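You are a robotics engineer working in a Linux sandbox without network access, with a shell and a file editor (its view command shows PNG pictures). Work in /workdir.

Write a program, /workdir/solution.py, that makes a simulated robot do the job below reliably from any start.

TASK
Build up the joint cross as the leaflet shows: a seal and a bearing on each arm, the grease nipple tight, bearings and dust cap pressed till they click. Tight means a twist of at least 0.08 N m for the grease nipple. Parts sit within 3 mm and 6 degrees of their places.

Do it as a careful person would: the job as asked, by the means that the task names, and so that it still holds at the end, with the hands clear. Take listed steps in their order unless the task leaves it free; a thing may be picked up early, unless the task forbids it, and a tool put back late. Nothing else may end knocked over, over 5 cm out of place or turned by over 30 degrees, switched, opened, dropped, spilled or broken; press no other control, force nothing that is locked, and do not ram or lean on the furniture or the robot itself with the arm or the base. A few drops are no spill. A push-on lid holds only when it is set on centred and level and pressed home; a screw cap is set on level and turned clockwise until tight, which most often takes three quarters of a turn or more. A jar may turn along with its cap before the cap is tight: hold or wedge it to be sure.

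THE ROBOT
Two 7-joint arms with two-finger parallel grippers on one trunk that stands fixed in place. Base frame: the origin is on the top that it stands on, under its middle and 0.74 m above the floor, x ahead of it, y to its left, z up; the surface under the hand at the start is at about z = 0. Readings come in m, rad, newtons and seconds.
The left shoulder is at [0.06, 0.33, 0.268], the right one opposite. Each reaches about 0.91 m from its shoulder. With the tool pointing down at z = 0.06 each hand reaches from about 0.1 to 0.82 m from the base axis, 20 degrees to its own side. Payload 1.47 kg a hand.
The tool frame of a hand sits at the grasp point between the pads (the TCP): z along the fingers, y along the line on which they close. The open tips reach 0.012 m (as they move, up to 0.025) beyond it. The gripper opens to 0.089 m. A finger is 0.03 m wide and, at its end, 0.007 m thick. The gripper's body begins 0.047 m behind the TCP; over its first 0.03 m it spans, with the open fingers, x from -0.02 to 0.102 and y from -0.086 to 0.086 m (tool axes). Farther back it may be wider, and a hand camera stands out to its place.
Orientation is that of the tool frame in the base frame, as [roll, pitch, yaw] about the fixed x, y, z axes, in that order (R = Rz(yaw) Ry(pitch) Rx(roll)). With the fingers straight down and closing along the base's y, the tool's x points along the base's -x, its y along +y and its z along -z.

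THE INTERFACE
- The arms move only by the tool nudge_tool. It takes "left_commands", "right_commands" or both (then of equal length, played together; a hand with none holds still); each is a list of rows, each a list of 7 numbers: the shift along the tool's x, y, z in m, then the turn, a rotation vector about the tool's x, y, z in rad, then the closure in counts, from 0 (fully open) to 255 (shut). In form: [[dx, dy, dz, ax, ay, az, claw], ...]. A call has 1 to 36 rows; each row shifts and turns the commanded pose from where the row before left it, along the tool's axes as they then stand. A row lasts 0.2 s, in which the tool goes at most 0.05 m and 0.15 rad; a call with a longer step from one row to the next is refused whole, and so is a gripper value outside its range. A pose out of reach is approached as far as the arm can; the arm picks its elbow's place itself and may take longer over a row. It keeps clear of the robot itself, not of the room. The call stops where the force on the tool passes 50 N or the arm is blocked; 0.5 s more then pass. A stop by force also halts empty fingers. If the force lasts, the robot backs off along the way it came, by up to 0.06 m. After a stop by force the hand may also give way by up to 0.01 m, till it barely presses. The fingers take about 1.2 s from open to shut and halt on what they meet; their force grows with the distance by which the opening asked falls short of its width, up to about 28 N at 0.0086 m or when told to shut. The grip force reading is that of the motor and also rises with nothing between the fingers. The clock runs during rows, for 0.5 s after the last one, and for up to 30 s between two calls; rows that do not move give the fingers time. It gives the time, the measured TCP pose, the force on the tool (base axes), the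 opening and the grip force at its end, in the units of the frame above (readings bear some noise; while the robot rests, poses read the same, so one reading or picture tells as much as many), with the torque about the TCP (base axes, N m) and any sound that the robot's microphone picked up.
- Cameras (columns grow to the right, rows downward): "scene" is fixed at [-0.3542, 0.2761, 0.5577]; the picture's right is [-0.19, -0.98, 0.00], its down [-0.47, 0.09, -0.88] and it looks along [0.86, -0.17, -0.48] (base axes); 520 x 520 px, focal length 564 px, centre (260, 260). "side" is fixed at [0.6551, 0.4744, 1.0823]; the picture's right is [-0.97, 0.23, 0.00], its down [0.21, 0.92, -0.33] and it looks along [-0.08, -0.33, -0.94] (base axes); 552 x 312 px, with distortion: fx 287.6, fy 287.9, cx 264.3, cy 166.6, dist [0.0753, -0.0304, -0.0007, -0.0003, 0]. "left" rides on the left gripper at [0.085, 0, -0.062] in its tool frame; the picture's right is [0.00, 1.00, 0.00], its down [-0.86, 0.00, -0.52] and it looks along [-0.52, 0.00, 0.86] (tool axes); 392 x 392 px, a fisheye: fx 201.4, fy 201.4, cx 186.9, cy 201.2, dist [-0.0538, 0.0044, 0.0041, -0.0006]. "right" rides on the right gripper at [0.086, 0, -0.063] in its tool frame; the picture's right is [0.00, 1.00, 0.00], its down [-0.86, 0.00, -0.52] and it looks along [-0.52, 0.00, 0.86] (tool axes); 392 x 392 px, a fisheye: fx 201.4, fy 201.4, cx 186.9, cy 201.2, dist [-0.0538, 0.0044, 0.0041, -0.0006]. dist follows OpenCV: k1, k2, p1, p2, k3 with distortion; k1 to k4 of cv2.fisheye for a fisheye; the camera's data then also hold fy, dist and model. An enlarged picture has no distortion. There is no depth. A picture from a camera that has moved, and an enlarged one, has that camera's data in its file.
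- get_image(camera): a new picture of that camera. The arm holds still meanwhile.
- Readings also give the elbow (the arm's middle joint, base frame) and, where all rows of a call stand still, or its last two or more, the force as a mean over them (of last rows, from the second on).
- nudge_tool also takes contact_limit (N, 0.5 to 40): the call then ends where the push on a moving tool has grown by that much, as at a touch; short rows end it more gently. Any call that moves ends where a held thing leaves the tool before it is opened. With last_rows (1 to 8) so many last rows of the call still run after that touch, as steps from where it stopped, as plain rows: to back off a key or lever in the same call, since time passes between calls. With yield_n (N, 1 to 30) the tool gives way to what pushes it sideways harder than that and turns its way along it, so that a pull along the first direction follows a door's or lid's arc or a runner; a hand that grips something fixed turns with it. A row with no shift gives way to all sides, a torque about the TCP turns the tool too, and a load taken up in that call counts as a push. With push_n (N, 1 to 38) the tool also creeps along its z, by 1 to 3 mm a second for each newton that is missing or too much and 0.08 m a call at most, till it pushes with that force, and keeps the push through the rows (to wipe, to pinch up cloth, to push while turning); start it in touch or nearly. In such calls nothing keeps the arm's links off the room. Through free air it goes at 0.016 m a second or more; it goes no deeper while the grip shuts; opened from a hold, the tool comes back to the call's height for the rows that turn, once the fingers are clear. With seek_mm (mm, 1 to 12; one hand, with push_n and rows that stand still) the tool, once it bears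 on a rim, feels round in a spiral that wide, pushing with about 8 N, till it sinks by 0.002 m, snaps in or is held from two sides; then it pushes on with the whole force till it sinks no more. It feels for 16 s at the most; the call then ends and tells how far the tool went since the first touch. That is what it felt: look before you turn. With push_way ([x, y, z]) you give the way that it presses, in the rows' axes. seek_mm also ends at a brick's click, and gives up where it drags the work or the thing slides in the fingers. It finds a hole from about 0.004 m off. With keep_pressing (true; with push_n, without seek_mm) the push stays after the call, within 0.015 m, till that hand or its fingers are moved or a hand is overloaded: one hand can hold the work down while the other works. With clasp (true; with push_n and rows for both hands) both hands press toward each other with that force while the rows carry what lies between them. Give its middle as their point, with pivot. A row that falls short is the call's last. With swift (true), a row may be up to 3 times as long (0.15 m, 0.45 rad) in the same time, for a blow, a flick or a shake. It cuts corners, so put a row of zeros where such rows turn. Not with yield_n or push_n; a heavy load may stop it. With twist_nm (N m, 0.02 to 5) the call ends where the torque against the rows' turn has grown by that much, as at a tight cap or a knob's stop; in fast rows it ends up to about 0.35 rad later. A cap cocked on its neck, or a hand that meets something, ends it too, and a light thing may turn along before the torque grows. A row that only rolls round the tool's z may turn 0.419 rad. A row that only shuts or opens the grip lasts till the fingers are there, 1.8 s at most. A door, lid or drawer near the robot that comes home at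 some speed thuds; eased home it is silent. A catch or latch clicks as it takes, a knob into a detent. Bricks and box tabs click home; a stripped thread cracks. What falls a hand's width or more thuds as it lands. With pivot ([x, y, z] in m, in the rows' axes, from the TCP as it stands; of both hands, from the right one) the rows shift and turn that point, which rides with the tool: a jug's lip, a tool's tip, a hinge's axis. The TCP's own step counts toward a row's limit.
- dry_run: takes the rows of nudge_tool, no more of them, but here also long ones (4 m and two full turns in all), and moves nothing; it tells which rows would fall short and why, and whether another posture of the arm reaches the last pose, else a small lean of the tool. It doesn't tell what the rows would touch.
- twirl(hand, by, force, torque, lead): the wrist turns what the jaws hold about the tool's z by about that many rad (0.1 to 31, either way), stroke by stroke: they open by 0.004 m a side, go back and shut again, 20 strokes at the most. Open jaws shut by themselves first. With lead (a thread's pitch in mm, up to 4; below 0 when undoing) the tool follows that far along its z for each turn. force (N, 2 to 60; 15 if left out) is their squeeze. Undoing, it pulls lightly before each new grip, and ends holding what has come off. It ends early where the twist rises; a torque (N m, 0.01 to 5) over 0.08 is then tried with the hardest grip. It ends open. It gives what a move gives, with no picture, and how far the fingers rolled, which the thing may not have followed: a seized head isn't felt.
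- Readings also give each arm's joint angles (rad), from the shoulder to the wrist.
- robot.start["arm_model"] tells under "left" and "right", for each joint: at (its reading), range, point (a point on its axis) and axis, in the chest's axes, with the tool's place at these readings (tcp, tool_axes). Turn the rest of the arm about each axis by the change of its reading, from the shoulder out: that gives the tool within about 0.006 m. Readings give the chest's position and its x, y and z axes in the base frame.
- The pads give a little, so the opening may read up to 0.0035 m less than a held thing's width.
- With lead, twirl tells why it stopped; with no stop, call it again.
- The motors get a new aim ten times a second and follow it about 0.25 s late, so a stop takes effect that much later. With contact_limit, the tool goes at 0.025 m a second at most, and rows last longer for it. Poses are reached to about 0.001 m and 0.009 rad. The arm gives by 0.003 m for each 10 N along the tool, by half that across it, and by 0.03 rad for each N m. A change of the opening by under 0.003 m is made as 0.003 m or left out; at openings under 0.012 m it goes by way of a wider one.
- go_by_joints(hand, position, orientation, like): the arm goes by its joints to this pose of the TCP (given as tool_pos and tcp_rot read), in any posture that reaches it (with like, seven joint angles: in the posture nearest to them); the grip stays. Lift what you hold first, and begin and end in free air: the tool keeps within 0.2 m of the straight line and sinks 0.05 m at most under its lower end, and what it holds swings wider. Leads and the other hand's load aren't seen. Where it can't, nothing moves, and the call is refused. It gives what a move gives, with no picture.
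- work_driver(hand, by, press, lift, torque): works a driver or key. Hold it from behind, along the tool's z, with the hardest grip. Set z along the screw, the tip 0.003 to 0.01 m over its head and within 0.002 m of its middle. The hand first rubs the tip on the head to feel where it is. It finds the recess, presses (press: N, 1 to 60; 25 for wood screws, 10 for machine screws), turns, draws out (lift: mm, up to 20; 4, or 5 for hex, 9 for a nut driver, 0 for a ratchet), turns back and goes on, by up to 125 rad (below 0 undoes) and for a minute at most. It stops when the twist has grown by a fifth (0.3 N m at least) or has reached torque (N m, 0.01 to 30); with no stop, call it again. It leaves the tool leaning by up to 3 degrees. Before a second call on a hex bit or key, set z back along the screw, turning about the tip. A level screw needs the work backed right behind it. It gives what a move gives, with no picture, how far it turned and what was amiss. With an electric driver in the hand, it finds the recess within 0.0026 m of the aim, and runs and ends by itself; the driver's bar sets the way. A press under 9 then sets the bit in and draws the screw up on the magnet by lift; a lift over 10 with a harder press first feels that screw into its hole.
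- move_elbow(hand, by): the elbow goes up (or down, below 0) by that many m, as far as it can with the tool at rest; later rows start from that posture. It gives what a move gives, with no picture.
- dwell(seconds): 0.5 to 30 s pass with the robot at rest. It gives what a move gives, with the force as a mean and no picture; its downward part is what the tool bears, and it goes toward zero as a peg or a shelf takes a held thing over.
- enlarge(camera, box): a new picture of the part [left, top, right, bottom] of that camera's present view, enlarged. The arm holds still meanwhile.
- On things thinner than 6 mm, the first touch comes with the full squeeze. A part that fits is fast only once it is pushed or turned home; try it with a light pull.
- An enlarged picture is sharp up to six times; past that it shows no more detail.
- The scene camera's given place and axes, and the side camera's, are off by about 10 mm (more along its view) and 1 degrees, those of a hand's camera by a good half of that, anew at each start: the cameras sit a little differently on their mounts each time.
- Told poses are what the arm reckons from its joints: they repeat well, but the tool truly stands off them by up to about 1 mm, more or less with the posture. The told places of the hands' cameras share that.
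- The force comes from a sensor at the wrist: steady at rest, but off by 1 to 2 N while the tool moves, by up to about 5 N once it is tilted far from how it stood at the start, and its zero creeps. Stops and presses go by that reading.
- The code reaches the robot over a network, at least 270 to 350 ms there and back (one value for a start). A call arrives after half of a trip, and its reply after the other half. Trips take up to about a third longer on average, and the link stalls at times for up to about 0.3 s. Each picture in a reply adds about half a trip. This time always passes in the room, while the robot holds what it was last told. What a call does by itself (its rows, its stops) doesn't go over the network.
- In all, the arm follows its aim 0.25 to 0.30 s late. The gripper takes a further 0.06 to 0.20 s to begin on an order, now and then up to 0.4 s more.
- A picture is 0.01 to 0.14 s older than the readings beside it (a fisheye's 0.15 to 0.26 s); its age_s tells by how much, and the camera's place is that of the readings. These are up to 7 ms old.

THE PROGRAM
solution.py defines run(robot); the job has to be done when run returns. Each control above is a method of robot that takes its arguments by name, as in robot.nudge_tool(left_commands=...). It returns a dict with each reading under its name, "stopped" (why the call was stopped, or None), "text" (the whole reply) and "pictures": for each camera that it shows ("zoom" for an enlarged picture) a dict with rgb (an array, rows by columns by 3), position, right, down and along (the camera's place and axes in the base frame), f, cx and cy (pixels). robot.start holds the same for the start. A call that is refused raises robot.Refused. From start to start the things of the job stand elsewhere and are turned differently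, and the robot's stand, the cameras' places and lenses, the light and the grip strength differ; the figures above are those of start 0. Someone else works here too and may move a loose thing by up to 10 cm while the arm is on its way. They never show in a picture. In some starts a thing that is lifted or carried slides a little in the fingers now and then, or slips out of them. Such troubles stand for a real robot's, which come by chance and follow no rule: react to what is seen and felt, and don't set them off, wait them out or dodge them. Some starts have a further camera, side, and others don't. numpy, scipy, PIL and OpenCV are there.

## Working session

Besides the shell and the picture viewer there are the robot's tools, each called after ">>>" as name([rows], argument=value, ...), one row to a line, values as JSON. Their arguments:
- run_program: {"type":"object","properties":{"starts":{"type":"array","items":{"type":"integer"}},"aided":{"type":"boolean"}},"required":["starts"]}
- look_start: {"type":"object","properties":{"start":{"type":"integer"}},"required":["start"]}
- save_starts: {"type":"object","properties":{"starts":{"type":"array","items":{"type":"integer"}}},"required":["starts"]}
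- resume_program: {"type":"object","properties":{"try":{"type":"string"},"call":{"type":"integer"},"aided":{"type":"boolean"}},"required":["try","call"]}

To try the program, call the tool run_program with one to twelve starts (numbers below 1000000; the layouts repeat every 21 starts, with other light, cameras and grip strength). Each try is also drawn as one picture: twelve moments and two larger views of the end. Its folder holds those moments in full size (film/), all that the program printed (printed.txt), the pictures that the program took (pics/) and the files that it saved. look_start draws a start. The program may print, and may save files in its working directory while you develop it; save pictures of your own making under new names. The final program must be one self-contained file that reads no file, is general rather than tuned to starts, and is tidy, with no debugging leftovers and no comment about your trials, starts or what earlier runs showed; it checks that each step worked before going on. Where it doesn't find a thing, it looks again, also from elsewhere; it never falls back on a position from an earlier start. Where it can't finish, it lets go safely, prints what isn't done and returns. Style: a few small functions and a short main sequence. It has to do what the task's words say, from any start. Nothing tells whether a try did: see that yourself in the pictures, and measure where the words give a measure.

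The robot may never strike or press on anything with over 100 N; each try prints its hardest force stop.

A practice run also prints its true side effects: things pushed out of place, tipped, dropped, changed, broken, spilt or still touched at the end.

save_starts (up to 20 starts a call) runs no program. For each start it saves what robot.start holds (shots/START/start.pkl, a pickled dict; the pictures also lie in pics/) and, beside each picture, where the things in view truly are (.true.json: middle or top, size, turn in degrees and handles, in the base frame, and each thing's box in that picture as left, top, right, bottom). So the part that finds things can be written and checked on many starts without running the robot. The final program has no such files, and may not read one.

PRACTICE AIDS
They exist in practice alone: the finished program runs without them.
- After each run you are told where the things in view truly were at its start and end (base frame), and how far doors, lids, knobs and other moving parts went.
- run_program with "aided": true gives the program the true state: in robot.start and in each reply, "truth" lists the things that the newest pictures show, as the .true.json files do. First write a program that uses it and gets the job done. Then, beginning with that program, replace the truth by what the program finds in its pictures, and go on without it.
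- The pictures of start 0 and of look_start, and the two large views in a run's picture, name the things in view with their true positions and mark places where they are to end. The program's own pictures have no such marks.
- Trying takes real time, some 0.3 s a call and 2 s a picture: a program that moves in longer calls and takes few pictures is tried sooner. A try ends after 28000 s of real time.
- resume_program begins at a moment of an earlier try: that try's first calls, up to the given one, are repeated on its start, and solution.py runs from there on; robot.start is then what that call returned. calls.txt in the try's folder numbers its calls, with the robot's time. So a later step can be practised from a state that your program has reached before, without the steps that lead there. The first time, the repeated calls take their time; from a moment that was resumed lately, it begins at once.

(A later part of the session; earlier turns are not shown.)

```bash
cd /workdir && wc -l src/* && cat dev/mk.sh && cat dev/wrap.py && ls runs | tail -20
```

```text
  107 src/a_geometry.py
  165 src/b_kinematics.py
  244 src/c_vision.py
  110 src/d_arm.py
  127 src/e_parts.py
  257 src/f_job.py
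  368 src/g_steps.py
 1378 total
# mk.sh [dev]: builds solution.py, with logging if 'dev'
cat /workdir/src/[a-x]_*.py > /workdir/solution.py
[ -n "$1" ] && cat /workdir/dev/wrap.py >> /workdir/solution.py
true


# ---- development logging
import pickle, time, sys
np.set_printoptions(precision=4, suppress=True, linewidth=200)
_out = open('log.txt', 'w')
_print = print
def print(*a, **k): _print(*a, **k, file=_out, flush=True)
_LOG, _T, _TRUTH = [], [0], [[]]
def _pack(v): return dict(data=v.data, tool=v.tool if v.arm else None, mount=v.arm.mount if v.arm else None, fingers=v.fingers, depth=v.depth.astype('f2') if v.depth.min() < 9 else None)
def _name(model): return next((k.name for k in (SEAL, BEARING, NIPPLE, CAP, CRADLE, HOLDER) if k.model is model), 'cross')
def _err(name, T):
    c = [t for t in _TRUTH[0] if name in t['name'] and 'cradle' not in t['name'] and 'holder' not in t['name']]
    if not c: return ''
    t = min(c, key=lambda t: norm(t['centre'] - T[:3, 3])); return 'truth-fit %s' % (1000 * (t['centre'] - T[:3, 3])).round(1)
_fit, _best, _depth = fit, best_fit, [0]
def _note(model, T, views, slack, blockers, axes, R, found, k):
    print('   #%d %s %s found %.2f at %s moved %s turn %s %s' % (len(_LOG), sys._getframe(2).f_code.co_name, _name(model), found, R[:3, 3], (1000 * (R - T)[:3, 3] @ axes[:3, :3]).round(1), (turn_of(R @ inv(T)) @ axes[:3, :3]).round(3), _err(_name(model), R)))
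    if _name(model) == 'cross' and views[0].light.min() >= 100: return
    _LOG.append(dict(name=_name(model), T=T, views=[_pack(v) for v in views], slack=slack, blockers=blockers, axes=axes, R=R, found=found, k=k))
def fit(model, T, views, slack, blockers=(), axes=np.eye(4), **k):
    r = _fit(model, T, views, slack, blockers, axes, **k)
    if not _depth[0]:
        _note(model, T, views, slack, blockers, axes, r[0], r[2], k)
        if 'mount_slack' in k: print('   mount', (views[0].arm.mount @ r[1])[:3, 3], turn_of(views[0].arm.mount @ r[1]))
    return r
def best_fit(model, guesses, views, slack, blockers, axes=np.eye(4)):
    _depth[0] = 1; r = _best(model, guesses, views, slack, blockers, axes); _depth[0] = 0
    _note(model, guesses[0], views, slack, blockers, axes, r[0], r[1], {}); return r
_spot = Job.spot
def _sp(job, kind, views, places, *a, **k):
    r = _spot(job, kind, views, places, *a, **k); print('   spot', kind.kind.name, '%.2f' % r[1], r[0][:3, 3].round(3), 'x', r[0][:3, 0].round(2), 'z', r[0][:3, 2].round(2)); return r
Job.spot = _sp
class _Spy:
    def __init__(s, r): s.r, s.start, s.Refused, s.n = r, r.start, r.Refused, 0
    def __getattr__(s, name):
        def call(**k):
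            s.n += 1
            try: r = getattr(s.r, name)(**k)
            except s.r.Refused as e: print('   REFUSED', s.n, name, str(e)[:150], np.round(k.get('like', 0), 2)); raise
            _T[0] = r.get('t', _T[0]); _TRUTH[0] = r.get('truth', _TRUTH[0])
            extra = {a: b for a, b in r.items() if a not in ('stopped', 'text', 't', 'truth', 'pictures') and not a.startswith(('left_', 'right_', 'chest', 'stopped in', 'stops so', 'left joints', 'right joints'))}
            side = k.get('hand') or ('left' if 'left_commands' in k else 'right')
            if 'camera' not in k and (r.get('stopped') or extra or 'contact_limit' in k and k['contact_limit'] != 12 and 'V' in _OPT):
                print('   call', s.n, name, (r.get('stopped') or '').replace('stopped in ','').replace('the force on the tool ','')[:45], str(extra or '')[:150], 'p', np.array(r[side + '_tool_pos']), 'F', r[side + '_wrist_force'], 'w', r[side + '_grip_width'])
            if name == 'go_by_joints':
                d = np.abs(np.array(r[side + '_joint angles']) - k['like']).max()
                if d > .25: print('   posture off', s.n, np.round(k['like'], 2), r[side + '_joint angles'])
            _N[0] = s.n
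            return r
        return call
_N, _OPT = [0], 'V'
def _trace(name, fmt):
    f = globals()[name]
    def g(*a):
        print('[%d t%.0f] %s %s' % (_N[0], _T[0], name, fmt(*a))); return f(*a)
    globals()[name] = g
_trace('take', lambda arm, part, hold, tool: '%s %s hold %d tilt %d' % (arm.side, part.kind.name, [h is hold for h in part.kind.holds].index(True), np.degrees(tilt(part.pose @ tool))))
_trace('put_on', lambda job, arm: 'w %.4f' % arm.width); _trace('set_down', lambda job, arm: 'w %.4f' % arm.width)
_trace('push_home', lambda job, part: ''); _trace('screw_tight', lambda job, part: ''); _trace('mount', lambda job, part: '==== ' + part.kind.name); _trace('clear_away', lambda job, part: '===='); _trace('recover', lambda job: '!!!!')
_run = run
def run(robot):
    t = time.process_time()
    try: _run(_Spy(robot))
    except Exception:
        import traceback; print(traceback.format_exc())
    finally:
        pickle.dump(_LOG, open('log.pkl', 'wb')); print('END calls', _N[0], 't', _T[0], 'cpu', round(time.process_time() - t))
013_start0
014_start0
015_start6
016_start6
017_start0
017_start12
017_start4
017_start6
018_start21
018_start23
018_start24
018_start25
018_start26
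018_start28
018_start29
018_start30
018_start31
018_start32
018_start35
018_start36
```

```bash
cd /workdir && cat src/a_geometry.py src/b_kinematics.py
```

```text
"""Builds up a joint cross: four seals, four bearings, the grease nipple and its dust cap.

Poses are 4 x 4 matrices in the base frame. A round part's own z is its axis, pointing the way
that it goes on. Things are found coarsely by their colours and then measured by their edges.
"""
from collections import namedtuple
from copy import copy
from itertools import product

import cv2
import numpy as np
from numpy.linalg import inv, norm
from scipy.sparse.csgraph import dijkstra
from scipy.spatial.distance import cdist
from scipy.spatial.transform import Rotation

X, Y, Z = np.eye(3)


class Trouble(Exception):
    """A step didn't work and may be tried again."""


# ---------------------------------------------------------------- geometry

def unit(v):
    return v / np.maximum(norm(v, axis=-1, keepdims=True), 1e-12)


def heading(angle):
    return np.array([np.cos(angle), np.sin(angle), 0.0])


def pose(place=(0, 0, 0), turn=(0, 0, 0)):
    T = np.eye(4)
    T[:3, :3], T[:3, 3] = Rotation.from_rotvec(turn).as_matrix(), place
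    return T


def frame(place, z, x):
    """The pose with this z axis whose x axis is as near to x as it can be."""
    T, y = pose(place), unit(np.cross(z, x))
    T[:3, :3] = np.c_[np.cross(y, unit(z)), y, unit(z)]
    return T


def shifted(T, by):
    return pose(by) @ T


def turn_of(T):
    return Rotation.from_matrix(T[:3, :3]).as_rotvec()


def carry(T, points):
    return points @ np.swapaxes(T[..., :3, :3], -1, -2) + T[..., None, :3, 3]


def gap_between(A, B):
    """How far apart two poses are, with 0.1 rad counted as 0.01 m."""
    return norm(A[:3, 3] - B[:3, 3]) + .1 * norm(turn_of(inv(A) @ B))


def spins(T, step):
    return [T @ pose(turn=angle * Z) for angle in np.radians(np.arange(0, 360, step))]


def headings(T, step):
    """The pose turned on the spot, about the vertical."""
    return [S @ pose(-T[:3, 3]) @ T for S in spins(pose(T[:3, 3]), step)]


def moved(T, balls):
    return np.c_[carry(T, balls[:, :3]), balls[:, 3]]


def chain(*nodes, gap):
    """Points along a polyline, at most `gap` apart. Further columns are interpolated too."""
    nodes = np.array(nodes, float)
    legs = [np.linspace(a, b, int(norm((b - a)[:3]) / gap) + 1, endpoint=False) for a, b in zip(nodes, nodes[1:])]
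    return np.vstack(legs + [nodes[-1]])


def solid(T, *half):
    """A box (three half sizes), a cylinder along z (radius, half length) or a ball (radius)."""
    return T, half


def placed(T, solids):
    return [(T @ S, half) for S, half in solids]


def distance(solids, points, horizon=0.12):
    """Signed distance from each point to the nearest solid, capped at the horizon."""
    flat = points.reshape(-1, 3)
    out = np.full(len(flat), horizon)
    square = (flat ** 2).sum(1)
    for T, half in solids:
        middle = T[:3, 3]
        near = np.nonzero(square - 2 * flat @ middle + middle @ middle < (norm(half) + horizon) ** 2)[0]
        if len(near):
            d = np.abs((flat[near] - middle) @ T[:3, :3]).T
            if len(half) < 3:
                d = np.array([np.hypot(d[0], d[1]), d[2]] if len(half) == 2 else [norm(d, axis=0)])
            d = d - np.array(half)[:, None]
            out[near] = np.minimum(out[near], norm(np.maximum(d, 0), axis=0) + np.minimum(d.max(0), 0))
    return out.reshape(points.shape[:-1])


# ---------------------------------------------------------------- the arms' kinematics and bulk

# The right arm, in modified DH terms (a, alpha, d). The left one is its mirror image.
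LINKS = [pose([a, 0, 0], [np.radians(alpha), 0, 0]) @ pose([0, 0, d]) for a, alpha, d in (
    (0, 0, .268), (0, -90, 0), (0, 90, .293), (.0525, 90, 0), (.0775, 90, .3425), (0, 90, 0), (.076, -90, .097))]
SENSE = np.array([1, 1, 1, -1, 1, 1, 1])
LOWEST = np.array([-3.0, -1.95, -3.0, 0.42, -3.0, -1.55, -2.97])
HIGHEST = np.array([3.0, 2.0, 3.0, 3.05, 3.0, 3.0, 2.97])
SHOULDER = np.array([.06, -.33, .268])
MIRROR = {'right': np.eye(4), 'left': np.diag([1., -1, 1, 1])}
LINK_BALLS = [chain(*nodes, gap=.05) for nodes in (
    [(0, 0, -.21, .055), (0, 0, 0, .055), (0, .068, 0, .055)],
    [(0, 0, .07, .057), (0, -.11, .068, .057), (0, -.11, 0, .057), (0, -.19, 0, .057)],
    [(0, 0, -.1, .052), (.052, .02, 0, .052), (.05, -.07, 0, .052)],
    [(0, 0, .066, .054), (.08, -.074, .065, .054), (.078, -.08, 0, .054), (.0775, -.18, 0, .054)],
    [(0, 0, -.17, .048), (0, .042, -.12, .04), (0, .068, -.065, .037), (0, .058, 0, .043)],
    [(0, 0, -.05, .046), (0, 0, .01, .049), (.076, -.005, 0, .047), (.076, .08, 0, .046)])]
MAST = [solid(pose([0, 0, .04]), .05, .042), solid(pose([-.03, 0, .09]), .093, .027, .013),
        solid(pose([-.015, 0, .1], -.32 * Y) @ pose(.45 * Z), .032, .45), solid(pose([-.3, 0, .93]), .08, .11, .07)]
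OPEN = .0887


def tip_reach(width):
    """How far the finger tips stand beyond the TCP at this opening."""
    return np.sqrt(.055 ** 2 - (width / 2 - .009) ** 2) - .0299


def hand_balls(width):
    """The gripper and its camera as balls (x, y, z, radius) in the tool frame."""
    tip, half = tip_reach(width), width / 2
    finger = [(x, half + r, tip - back, r) for back, r, n in ((.0035, .0035, 5), (.01, .0035, 5), (.019, .006, 3), (.03, .007, 3))
              for x in np.linspace(r - .015, .015 - r, n)]
    finger += [(0, half + .014, tip - .043, .018), (0, half + .026, tip - .062, .019), (0, .047 + half / 2, -.07, .019),
               (0, .02, -.07, .029)]
    body = [(0, 0, -.1, .043), (0, 0, -.13, .046), (.086, 0, -.064, .028), (.07, 0, -.1, .024), (.05, 0, -.125, .022),
            (-.045, 0, -.11, .018)]
    return np.vstack([finger, np.multiply(finger, [1, -1, 1, 1]), body])


def link_poses(q):
    """Poses of the right arm's seven links and of its tool, for rows of joint angles."""
    angles = np.atleast_2d(q) * SENSE + np.pi * (SENSE < 0)
    T, spin, out = pose(SHOULDER * [1, 1, 0]), np.tile(np.eye(4), (len(angles), 1, 1)), []
    for link, c, s in zip(LINKS, np.cos(angles.T), np.sin(angles.T)):
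        spin[:, 0, 0], spin[:, 0, 1], spin[:, 1, 0], spin[:, 1, 1] = c, -s, s, c
        T = T @ link @ spin
        out.append(T)
    return out + [T @ pose(.15 * Z)]


def tool_poses(side, q):
    return MIRROR[side] @ link_poses(q)[-1] @ MIRROR[side]


def arm_balls(side, q, hand):
    """Middles (one set for each row of angles) and radii of the balls that cover an arm."""
    T, M = link_poses(q), MIRROR[side]
    middles = [carry(M @ link, balls[:, :3]) for link, balls in zip(T, LINK_BALLS)] + [carry(M @ T[-1] @ M, hand[:, :3])]
    return np.concatenate(middles, 1), np.concatenate([balls[:, 3] for balls in LINK_BALLS + [hand]])


def clearance(side, q, hand, solids):
    """For each row of angles, the least gaps round the arm, the hand's body, and the fingers with their load."""
    middles, radii = arm_balls(side, q, hand)
    link = np.repeat(np.arange(7), [len(balls) for balls in LINK_BALLS + [hand]])
    bulky = (radii > .017) & (np.arange(len(radii)) >= 5)
    gaps = np.minimum(distance(solids, middles, .1), middles[..., 2]) - radii
    i, j = np.nonzero(bulky & (link >= 5) & (link - link[:, None] >= 3) & (radii[:, None] > .017))
    own = norm(middles[:, i] - middles[:, j], axis=2) - radii[i] - radii[j]
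    return np.c_[np.minimum(gaps[:, bulky & (link < 6)].min(1), own.min(1)), gaps[:, bulky & (link == 6)].min(1), gaps[:, radii <= .017].min(1)]


def reach(side, goals, q, rounds=18):
    """Joint angles near q for each goal, with the elbow's joint kept, and whether they reach it."""
    goals, q, free = MIRROR[side] @ goals @ MIRROR[side], np.array(q, float), [0, 1, 3, 4, 5]
    for step in range(rounds + 1):
        T = link_poses(q)
        place, way = T[-1][:, :3, 3], T[-1][:, :3, 2]
        miss = np.c_[goals[:, :3, 3] - place, .25 * (goals[:, :3, 2] - way)]
        if step == rounds:
            break
        axes = np.stack([T[j][:, :3, 2] * SENSE[j] for j in free], 1)
        levers = place[:, None] - np.stack([T[j][:, :3, 3] for j in free], 1)
        J = np.concatenate([np.cross(axes, levers), .25 * np.cross(axes, way[:, None])], 2)
        move = np.linalg.solve(J @ J.transpose(0, 2, 1) + 1e-4 * np.eye(5), J @ miss[..., None])[..., 0]
        q[:, free] += move / np.maximum(1, 2 * np.abs(move).max(1, keepdims=True))
        q[:, :6] = np.clip(q[:, :6], LOWEST[:6], HIGHEST[:6])
    across = np.einsum('ni,nij->jn', goals[:, :3, 0], T[-1][:, :3, :2])
    q[:, 6] = (q[:, 6] + np.arctan2(across[1], across[0]) + np.pi) % (2 * np.pi) - np.pi
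    return q, (norm(miss, axis=1) < 5e-4) & (np.abs(q[:, 6]) < HIGHEST[6])


def postures(side, goals):
    """Many postures for each goal: the goals' indices and the joint angles."""
    shapes = np.array(list(product([0, -.35, .35, -.75, .75], [(0, 1.3), (1.5, 1.3), (-1.5, 1.3), (0, -.5)])), object)
    index = np.repeat(np.arange(len(goals)), len(shapes))
    wrist = carry(MIRROR[side], goals[index, :3, 3] - .2 * goals[index, :3, 2]) - SHOULDER
    far = np.hypot(wrist[:, 0], wrist[:, 1])
    elbow, (roll, bend) = np.tile(shapes[:, 0], len(goals)).astype(float), np.tile(np.stack(shapes[:, 1]), (len(goals), 1)).T
    seeds = np.c_[np.arctan2(wrist[:, 1], wrist[:, 0]) - elbow, 2 * far - .7, elbow, 3.2 - 3 * far, roll, bend, 0 * far]
    q, ok = reach(side, goals[index], np.clip(seeds, LOWEST, HIGHEST))
    index, q = index[ok], q[ok]
    single = np.unique(np.c_[index, np.round(q * 4)], axis=0, return_index=True)[1]
    return index[single], q[single]


def route(side, start, goal, hand, solids, margin=.03):
    """Joint angles to pass through from start to goal (a lazy road map), or None."""
    weight = np.array([1, 1, .8, .8, .4, .4, .2])
    ends = np.array([start, goal])
    tight = clearance(side, ends, hand, solids) - .002

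    def free(q):
        wanted = np.minimum(margin, (tight + .03 * cdist(q * weight, ends * weight)[..., None]).min(1))
        return (clearance(side, q, hand, solids) >= wanted).all(1)

    def passable(a, b):
        return free(np.linspace(a, b, int(norm((a - b) * weight) / .025) + 3)).all()

    random, nodes, judged = np.random.default_rng(0), ends, {}
    for spread in (0, .25, .45, .45, .8):
        if spread:
            along = random.uniform(-.3, 1.3, (400, 1)).clip(0, 1)
            new = start + along * (goal - start) + random.normal(size=(400, 7)) * spread * random.uniform(.1, 1.3, (400, 1))
            new = np.clip(new, LOWEST, HIGHEST)
            nodes = np.vstack([nodes, new[free(new)][:150]])
        cost = cdist(nodes * weight, nodes * weight) ** 2 + .05
        for _ in range(100):
            for (i, j), ok in judged.items():
                cost[i, j] = cost[j, i] = cost[i, j] if ok else np.inf
            before = dijkstra(cost, indices=1, return_predecessors=True)[1]
            if before[0] < 0:
                break
            path = [0]
            while path[-1] != 1:
                path.append(before[path[-1]])
            for i, j in set(zip(path, path[1:])) - set(judged):
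                judged[i, j] = passable(nodes[i], nodes[j])
            if all(judged[leg] for leg in zip(path, path[1:])):
                stops = [0]
                while stops[-1] != 1:
                    stops.append(next(j for j in path[::-1] if judged.get((stops[-1], j)) or passable(nodes[stops[-1]], nodes[j])))
                return nodes[stops]
    return None


def ways(side, paths, hand, solids):
    """Postures in which an arm can follow each path (a row of poses): index, first angles, cost."""
    paths, least, ample = np.array(paths), np.array([.01, .003, .0004]), np.array([.04, .015, .004])
    middles = carry(paths, hand[:, :3])
    index = np.nonzero((np.minimum(distance(solids, middles, .05), middles[..., 2]) > hand[:, 3]).all((1, 2)))[0]
    if not len(index):
        return index, np.zeros((0, 7)), np.zeros(0)
    which, q = postures(side, paths[index, -1])
    index, gaps, strain = index[which], np.tile(ample, (len(q), 1)), np.zeros(len(q))
    for goals in paths.transpose(1, 0, 2, 3)[::-1]:
        if len(q):
            new, ok = reach(side, goals[index], q, rounds=7)
            gaps = np.minimum(gaps, clearance(side, new, hand, solids))
            strain = np.maximum(strain, np.maximum(.8 - new[:, 3], 0) + np.maximum(.35 - np.abs(new[:, 5]), 0))
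            ok &= (np.abs(new - q).max(1) < .9) & (gaps > least).all(1)
            index, q, gaps, strain = index[ok], new[ok], gaps[ok], strain[ok]
    return index, q, (1 - gaps / ample) @ [2, .8, .8] + strain + .4 * np.abs(q[:, 2]) + .1 * np.abs(q[:, 4]) + .3 * (q[:, 5] < 0)
```

```bash
cd /workdir && cat src/c_vision.py src/d_arm.py
```

```text
# ---------------------------------------------------------------- seeing

MOUNT = frame([.0855, 0, -.0625], [-.5175, 0, .8557], Y)
BENCH, BLUE, GREEN, RED, YELLOW, PALE, DARK = range(7)


def ramp(value, width):
    return np.clip(.5 + value / width, 0, 1)


class View:
    """A picture with its camera. One from a hand camera is placed by the tool's pose and the mount."""

    def __init__(self, picture, arm=None):
        self.data, self.arm = picture, arm
        self.light = cv2.GaussianBlur(picture['rgb'].astype('f4'), (0, 0), .7) + 10
        self.size = np.array(self.light.shape[1::-1])
        self.depth, self.classes, self.fingers = np.full(self.light.shape[:2], 9, 'f4'), None, []
        if arm:
            self.tool, tip, side = arm.pose, tip_reach(arm.width), arm.width / 2
            self.fingers = placed(arm.pose, [solid(pose([0, s * (side + .0065), tip - .04]), .016, .007, .041) for s in (1, -1)])
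            if picture.get('model') == 'fisheye':
                self.depth[int(.82 * self.size[1]):] = 0

    def camera(self):
        return self.tool @ self.arm.mount if self.arm else frame(self.data['position'], self.data['along'], self.data['right'])

    def project(self, points, camera=None):
        """Pixels of the points, and their distances (infinite for those outside the picture)."""
        data, camera = self.data, self.camera() if camera is None else camera
        v = (points - camera[:3, 3]) @ camera[:3, :3]
        off = np.maximum(np.hypot(v[..., 0], v[..., 1]), 1e-9)
        angle, k = np.arctan2(off, v[..., 2]), data.get('dist', (0, 0))
        r = angle if data.get('model') == 'fisheye' else np.tan(np.minimum(angle, 1.1))
        pixels = v[..., :2] * (data['f'] * r * (1 + k[0] * r ** 2 + k[1] * r ** 4) / off)[..., None] + [data['cx'] - .5, data['cy'] - .5]
        inside = (angle < 1.0) & ((pixels > 2) & (pixels < self.size - 3)).all(-1)
        return pixels, np.where(inside, np.hypot(off, v[..., 2]), np.inf)

    def hide(self, balls):
        """Marks what lies behind these balls (x, y, z, radius) as unseen."""
        middles, radii = balls[:, :3], balls[:, 3]
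        far = norm(middles - self.camera()[:3, 3], axis=1)
        ahead = (middles - self.camera()[:3, 3]) @ self.camera()[:3, 2] > .3 * far
        for pixel, d, r in zip(self.project(middles[ahead])[0], far[ahead], radii[ahead]):
            if d > 1.2 * r:
                cover = np.full_like(self.depth, 9)
                cv2.circle(cover, pixel.astype(int).tolist(), int(self.data['f'] * np.arcsin(r / d)) + 2, d - r, -1)
                np.minimum(self.depth, cover, out=self.depth)

    def without(self, balls):
        self.colours()
        view = copy(self)
        view.depth = self.depth.copy()
        view.hide(balls)
        return view

    def tinted(self, colour):
        """This view with no other edges than those of one colour."""
        view = copy(self)
        view.light = 100 + 100 * cv2.GaussianBlur(self.colours()[..., [colour] * 3], (0, 0), 1.5)
        return view

    def colours(self):
        """How much each pixel is of each colour class, judged against the bench's own blue."""
        if self.classes is None:
            r, g, b = np.moveaxis(np.log(self.light), -1, 0)
            tint = np.dstack([r - g, b - g, g])
            bluish = tint[(b - r > .09) & (g - r > .05) & (b - g > -.03) & (g > 4.3)]
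            bench = np.median(bluish, 0) if len(bluish) > 500 else [-.16, .1, 4.9]
            u, v, light = np.moveaxis(tint - np.float32(bench), -1, 0)
            self.classes = np.dstack([
                ramp(.11 - np.hypot(u, v), .07) * ramp(light + .6, .3), ramp(v - u - .22, .2) * ramp(v - .08, .1),
                ramp(-u - v - .25, .2) * ramp(.08 - u, .1), ramp(u + .45 * v - .28, .2),
                ramp(-v - .62, .2) * ramp(.28 - u - .45 * v, .2) * ramp(u - .1, .1),
                ramp(u - .1, .08) * ramp(light + .1, .3), ramp(-light - .5, .4)])
        return self.classes


def marks(colour, weight, points):
    """Points of a thing at which a colour is expected (or, with a weight below 0, is not)."""
    points = np.reshape(points, (-1, 3))
    return np.c_[points, np.full(len(points), colour), np.full(len(points), weight / len(points))]


def grid(xs, ys, zs):
    return np.array(list(product(*map(np.atleast_1d, (xs, ys, zs)))), float)


def disc(middle, radius, step):
    span = np.arange(-radius, radius + step / 2, step)
    places = grid(span, span, 0)
    return places[norm(places, axis=1) < radius + step / 2] + middle


def likeness(views, pattern, poses):
    """How well the views show a pattern of marks at each pose: at most the sum of its good weights."""
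    points, colour = carry(poses, pattern[:, :3]), pattern[:, 3].astype(int)
    total, seen = 0, .3
    for view in views:
        pixels, far = view.project(points)
        column, row = np.moveaxis(np.clip(pixels + .5, 0, view.size - 1).astype(int), -1, 0)
        weight = (far < view.depth[row, column]) * np.minimum(1 / far ** 2, 12)
        total, seen = total + weight * view.colours()[row, column, colour], seen + weight
    return total / seen @ pattern[:, 4]


def search(views, pattern, places, step, turns=24, rest=np.eye(4)):
    """The pose on the bench, near one of the places, at which the pattern fits best, and its likeness."""
    def poses(tried):
        T = np.tile(np.eye(4), (len(tried), 1, 1))
        T[:, :3, :3], T[:, :2, 3] = Rotation.from_rotvec(tried[:, 2:] * Z).as_matrix(), tried[:, :2]
        return T @ rest

    def scores(tried):
        parts = np.array_split(tried, len(tried) * len(pattern) // 100000 + 1)
        return np.concatenate([likeness(views, pattern, poses(part)) for part in parts])

    if not len(places):
        return rest, -1
    random, spread = np.random.default_rng(0), np.array([step, step, 2 * np.pi / turns])
    best = np.c_[np.repeat(np.array(places)[:, :2], turns, 0), np.tile(np.arange(turns) * spread[2], len(places))]
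    for shrink, keep in ((.4, 150), (.3, 80), (.2, 40), (.15, 20), (.1, 10), (.06, 5), (.04, 3), (.02, 1)):
        best = best[np.argsort(-scores(best))[:keep]]
        n = 6 + 400 // keep
        tried = best[:, None] + random.normal(size=(len(best), n, 3)) * spread * shrink * (np.arange(n) > 0)[:, None]
        best = tried[np.arange(len(best)), scores(tried.reshape(-1, 3)).reshape(-1, n).argmax(1)]
    return poses(best)[0], scores(best)[0]


class Turned:
    """A turned body for edge fitting: a closed profile of (radius, z) points swept round z."""

    def __init__(self, profile, facets=36, at=np.eye(4), scale=(1, 1, 1), smooth=False, edges=True):
        profile, self.facets = np.array(profile, float), facets
        self.to_own = inv(at @ np.diag([*scale, 1]))
        self.cell = np.ptp(profile, axis=0) / 100
        self.corner = profile.min(0) - 5 * self.cell
        section = cv2.fillPoly(np.zeros((111, 111), 'u1'), [np.round((profile - self.corner) / self.cell).astype('i4')], 1)
        self.section = cv2.erode(section, np.ones((3, 3), 'u1')) > 0
        around = np.array([heading((k + .5) * 2 * np.pi / facets) for k in range(facets)])
        mesh = carry(inv(self.to_own), profile[:, :1, None] * around + profile[:, 1:, None] * Z)
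        along, across = np.roll(mesh, -1, 0) - mesh, np.roll(mesh, -1, 1) - mesh
        normals = unit(np.cross(across + np.roll(across, -1, 0), along))
        self.edges = np.zeros((0, 13))
        for i, k, (way, leg, sharp) in product(range(len(profile) * edges), range(facets), ((0, across, not smooth), (1, along, facets < 9))):
            length, other = norm(leg[i, k]), normals[i, k - 1] if way else normals[i - 1, k]
            if length > 1e-4 and profile[i, 0] + way * profile[(i + 1) % len(profile), 0] > 0:
                n = min(int(length / .003) + 1, 14)
                points = mesh[i, k] + np.outer(np.arange(n) + .5, leg[i, k] / n)
                self.edges = np.vstack([self.edges, np.c_[points, np.tile(np.r_[unit(leg[i, k]), normals[i, k], other, sharp], (n, 1))]])

    def contains(self, points):
        x, y, z = np.moveaxis(carry(self.to_own, points), -1, 0)
        half = np.pi / self.facets
        radius = np.hypot(x, y) * np.cos((np.arctan2(y, x) + half) % (2 * half) - half) / np.cos(half)
        i, j = np.moveaxis(np.clip(np.round((np.stack([radius, z], -1) - self.corner) / self.cell), 0, 110).astype(int), -1, 0)
        return self.section[j, i]


def outline(model, T, view, camera, blockers):
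    """Points and tangents, in the model's frame, of the creases and silhouettes that a view shows, if it shows enough."""
    edges, eye = np.vstack([body.edges for body in model]), carry(inv(T), camera[None, :3, 3])[0]
    ray = unit(eye - edges[:, :3])
    one, two = (edges[:, 6:9] * ray).sum(1) > 0, (edges[:, 9:12] * ray).sum(1) > 0
    keep = ((one != two) | (one & two & (edges[:, 12] > 0))) & (np.abs((edges[:, 3:6] * ray).sum(1)) < .96)
    edges, ray = edges[keep], ray[keep]
    sight = edges[:, None, :3] + ray[:, None] * np.r_[.0012, .0025, .004:.1:.0025][:, None]
    plain = ~np.any([body.contains(sight).any(1) for body in model], 0)
    edges, sight = edges[plain], sight[plain]
    points = carry(T, edges[:, :3])
    shown = ((distance(view.fingers + list(blockers), carry(T, sight), .001) > 0).all(1) & (points[:, 2] > -.002)
             & np.isfinite(view.project(points, camera)[1]))
    edges = edges[shown & (shown.sum() > .15 * len(shown))]
    return edges[:, :3], edges[:, 3:6]


def nearest_edges(view, camera, points, tangents, span):
    """For each point: the pixel of the likeliest edge within `span` m, the normal, the strength, the scale."""
    pixels, far = view.project(points, camera)
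    along = unit(view.project(points + 1e-4 * tangents, camera)[0] - pixels)
    normal, scale = along[:, ::-1] * [-1, 1], view.data['f'] / np.median(far)
    span = max(span * scale, 1.6)
    steps = np.arange(-int(2 * span) - 3, int(2 * span) + 4) / 2
    line = (pixels[:, None] + normal[:, None] * steps[:, None]).astype('f4')
    profile = sum(cv2.remap(view.light, line + np.float32(k * along[:, None]), None, cv2.INTER_LINEAR,
                            borderMode=cv2.BORDER_REPLICATE) for k in (-1.5, 0, 1.5)) / 3
    slope = norm(profile[:, 2:] - profile[:, :-2], axis=2) / profile.mean((1, 2))[:, None]
    peaks = slope[:, 1:-1] * (slope[:, 1:-1] >= np.maximum(slope[:, 2:], slope[:, :-2]))
    best, each = np.argmax(np.sqrt(peaks) * np.exp(-.6 * (steps[2:-2] / span) ** 2), 1), np.arange(len(points))
    a, b, c = (slope[each, best + k] for k in range(3))
    shift = steps[2:-2][best] + np.clip(.25 * (a - c) / np.minimum(a - 2 * b + c, -1e-6), -.5, .5)
    return pixels + normal * shift[:, None], normal, np.clip((peaks[each, best] - .025) / .08, 0, 1), scale


def fit(model, T, views, slack, blockers=(), axes=np.eye(4), mount_slack=0, spans=(.003, .002, .0012, .0007, .0005), start=0):
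    """Moves a model, by about `slack` along and round the given axes, till its edges lie on those seen.

    With `mount_slack`, the hand camera's mount is moved too. The model may also swell a little, as blur
    makes it do. Gives the pose, the mount's change and the share of the outline that was found.
    """
    prior, pivot = np.r_[slack, np.zeros(6) + mount_slack, .006], shifted(axes, T[:3, 3] - axes[:3, 3])
    values, found, own = np.r_[np.zeros(6) + start, np.zeros(7)], 0, inv(pivot) @ T

    def unpack(values):
        x = values * prior
        return pivot @ pose(x[:3], x[3:6]) @ own, pose(x[6:9], x[9:12]), 1 + x[12]

    def misses(values):
        place, change, swell = unpack(values)
        return np.concatenate([((view.project(carry(place, swell * points), view.camera() @ change)[0] - pixels) * normal).sum(1)
                               / max(1, .0002 * scale) for view, points, pixels, normal, _, scale in seen])

    for span in spans:
        (place, change, swell), seen = unpack(values), []
        for view in views:
            points, tangents = outline(model, place, view, view.camera() @ change, blockers)
            if len(points) > 5:
                edges = nearest_edges(view, view.camera() @ change, carry(place, swell * points), tangents @ place[:3, :3].T, span)
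                seen.append((view, points, *edges))
        if not seen:
            return T, np.eye(4), 0
        normals, strength = (np.concatenate([item[k] for item in seen]) for k in (3, 4))
        miss, rarity = misses(values), np.mean((normals @ normals.T) ** 8 + .05, 1) ** -1
        rarity = rarity / rarity.mean()
        slope = np.stack([(misses(values + step) - miss) / .01 if free else 0 * miss for step, free in zip(.01 * np.eye(13), prior)], 1)
        step = np.zeros(13)
        for _ in range(8):
            weight = rarity * strength ** 2 / (1 + ((miss + slope @ step) / max(.5, span / .001)) ** 2) * min(1, 60 * len(seen) / len(miss))
            step = -np.linalg.solve(slope.T * weight @ slope + np.eye(13), slope.T * weight @ miss + values)
        values = values + step
        found = np.mean(rarity * (np.abs(misses(values)) < 1.2) * np.minimum(2 * strength, 1))
    return *unpack(values)[:2], found


def best_fit(model, guesses, views, slack, blockers, axes=np.eye(4)):
    """The best fit from several guesses, tried from further off if none is good: pose and share found."""
    random, fits = np.random.default_rng(0), []
    for scatter in (0, .7, .7, 1, 1, 1.5, 1.5, 2, 2, 3):
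        fits += [fit(model, T, views, slack, blockers, axes, start=scatter * random.normal(size=6))[::2] for T in guesses]
        if max(found for _, found in fits) > .78:
            break
    return max(fits, key=lambda item: item[1])


# ---------------------------------------------------------------- moving an arm

class Arm:
    """One arm with its latest readings.

    `aim` is the pose that it was last told to keep, `bias` what its told places are off by, and `idle` the
    force that it last felt in free air. It may have a `part` in a `hold`, at the pose `held` in the tool frame.
    """

    def __init__(self, robot, side):
        self.robot, self.side = robot, side
        self.claw, self.mount, self.lens = 0, MOUNT, robot.start['pictures'][side]
        self.bias, self.calibrated, self.clicks = np.zeros(3), False, 0
        self.parking = self.idle = self.part = self.held = self.hold = None
        self.read(robot.start)
        self.aim = self.pose

    def read(self, reply):
        def reading(name):
            return np.array(reply[f'{self.side}_{name}'], float)

        self.pose = pose(reading('tool_pos') + self.bias, Rotation.from_euler('xyz', reading('tcp_rot')).as_rotvec())
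        self.q, self.width = reading('joint angles'), float(reading('grip_width'))
        self.force, self.torque = reading('wrist_force'), reading('wrist_torque')
        self.stopped, self.text = reply.get('stopped'), reply.get('text', '')
        self.clicks += 'snap' in (reply.get('heard') or '')

    def hand(self):
        return np.vstack([hand_balls(self.width)] + ([moved(self.held, self.part.kind.balls)] if self.part else []))

    def balls(self, q=None):
        middles, radii = arm_balls(self.side, self.q if q is None else q, self.hand())
        return np.c_[middles[0], radii][radii > .0065]

    def close_up(self, place, radius):
        """An enlarged picture of the ball of this radius round a place."""
        wide = View(self.lens, self)
        pixel, far = wide.project(place)
        if not np.isfinite(far):
            raise Trouble('the place to be looked at is out of view')
        half = max(self.lens['f'] * radius / far, wide.size[0] / 12)
        box = np.clip(np.r_[pixel - half, pixel + half], 0, wide.size[0]).round().astype(int).tolist()
        return View(self.robot.enlarge(camera=self.side, box=box)['pictures']['zoom'], self)

    def rows(self, steps, **options):
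        rows = [[*map(float, step), self.claw] for step in steps]
        self.read(self.robot.nudge_tool(**{self.side + '_commands': rows}, **options))
        if self.stopped or 'push_n' in options or 'yield_n' in options or 'out of reach' in self.text:
            self.aim = self.pose

    def slide(self, goal, step=.02, rest=0, **options):
        """Goes straight to the goal. Tells whether it got there with no stop."""
        start, shift, turn = self.aim, goal[:3, 3] - self.aim[:3, 3], turn_of(inv(self.aim) @ goal)
        n = min(int(max(norm(shift) / step, norm(turn) / .12)) + 1, 36 - rest)
        steps = [np.r_[shift / n @ (start @ pose(turn=turn * i / n))[:3, :3], turn / n] for i in range(n)]
        self.aim = goal
        self.rows(steps + [np.zeros(6)] * rest, **options)
        return not self.stopped and norm(self.pose[:3, 3] - goal[:3, 3]) < .008

    def settle(self, goal):
        """Comes to rest at a pose in free air, and makes up for what the aim is off by."""
        for _ in range(3):
            self.slide(goal, rest=2)
            miss = inv(self.pose) @ goal
            if norm(miss[:3, 3]) < .0005 and norm(turn_of(miss)) < .012:
                break
            self.aim = self.pose
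        self.idle = self.force

    def feel(self, goal, way, force):
        """Goes on from rest by small steps, giving way sideways, till a click or a force. Gives how far short it ended."""
        clicks = self.clicks
        for _ in range(30):
            felt, short = self.force - self.idle, (goal - self.pose)[:3, 3] @ way
            push = -felt @ way
            if short < .0005 or push > force or self.clicks > clicks or self.stopped:
                break
            ahead, aside = min(short + .0003, .0003 * (force + 2 - push), .004), felt + push * way
            self.slide(shifted(self.aim, ahead * way + .0003 * aside * ramp(norm(aside) - 1.2, 1)), step=.002)
        return short

    def ease_off(self, way):
        self.slide(shifted(self.pose, -.0005 * way), step=.004)

    def holding(self):
        return self.part is not None and self.width > .002 and abs(self.width - self.hold.width) < .0042

    def rest(self):
        self.read(self.robot.dwell(seconds=.6))

    def grip(self, width):
        self.claw = int(np.clip(round(255 * (1 - width / OPEN)), 0, 255))
        self.rows([np.zeros(6)])

    def swing(self, q):
        """Goes by the joints to a posture, in stages short enough to keep to the way checked."""
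        stages = np.linspace(self.q, q, 9)
        way = tool_poses(self.side, stages)
        bulge = norm(way[:, :3, 3] - np.linspace(way[0, :3, 3], way[-1, :3, 3], 9), axis=1).max()
        if bulge > .045 or np.abs(q - self.q)[:6].max() > 1.5:
            self.swing(stages[4])
            return self.swing(q)
        self.read(self.robot.go_by_joints(
            hand=self.side, position=way[-1, :3, 3].tolist(), like=q.tolist(),
            orientation=Rotation.from_matrix(way[-1, :3, :3]).as_euler('xyz').tolist()))
        self.aim = self.pose if self.stopped else shifted(way[-1], self.bias)
        if self.stopped:
            raise Trouble(f'the {self.side} arm was stopped on its way')
```

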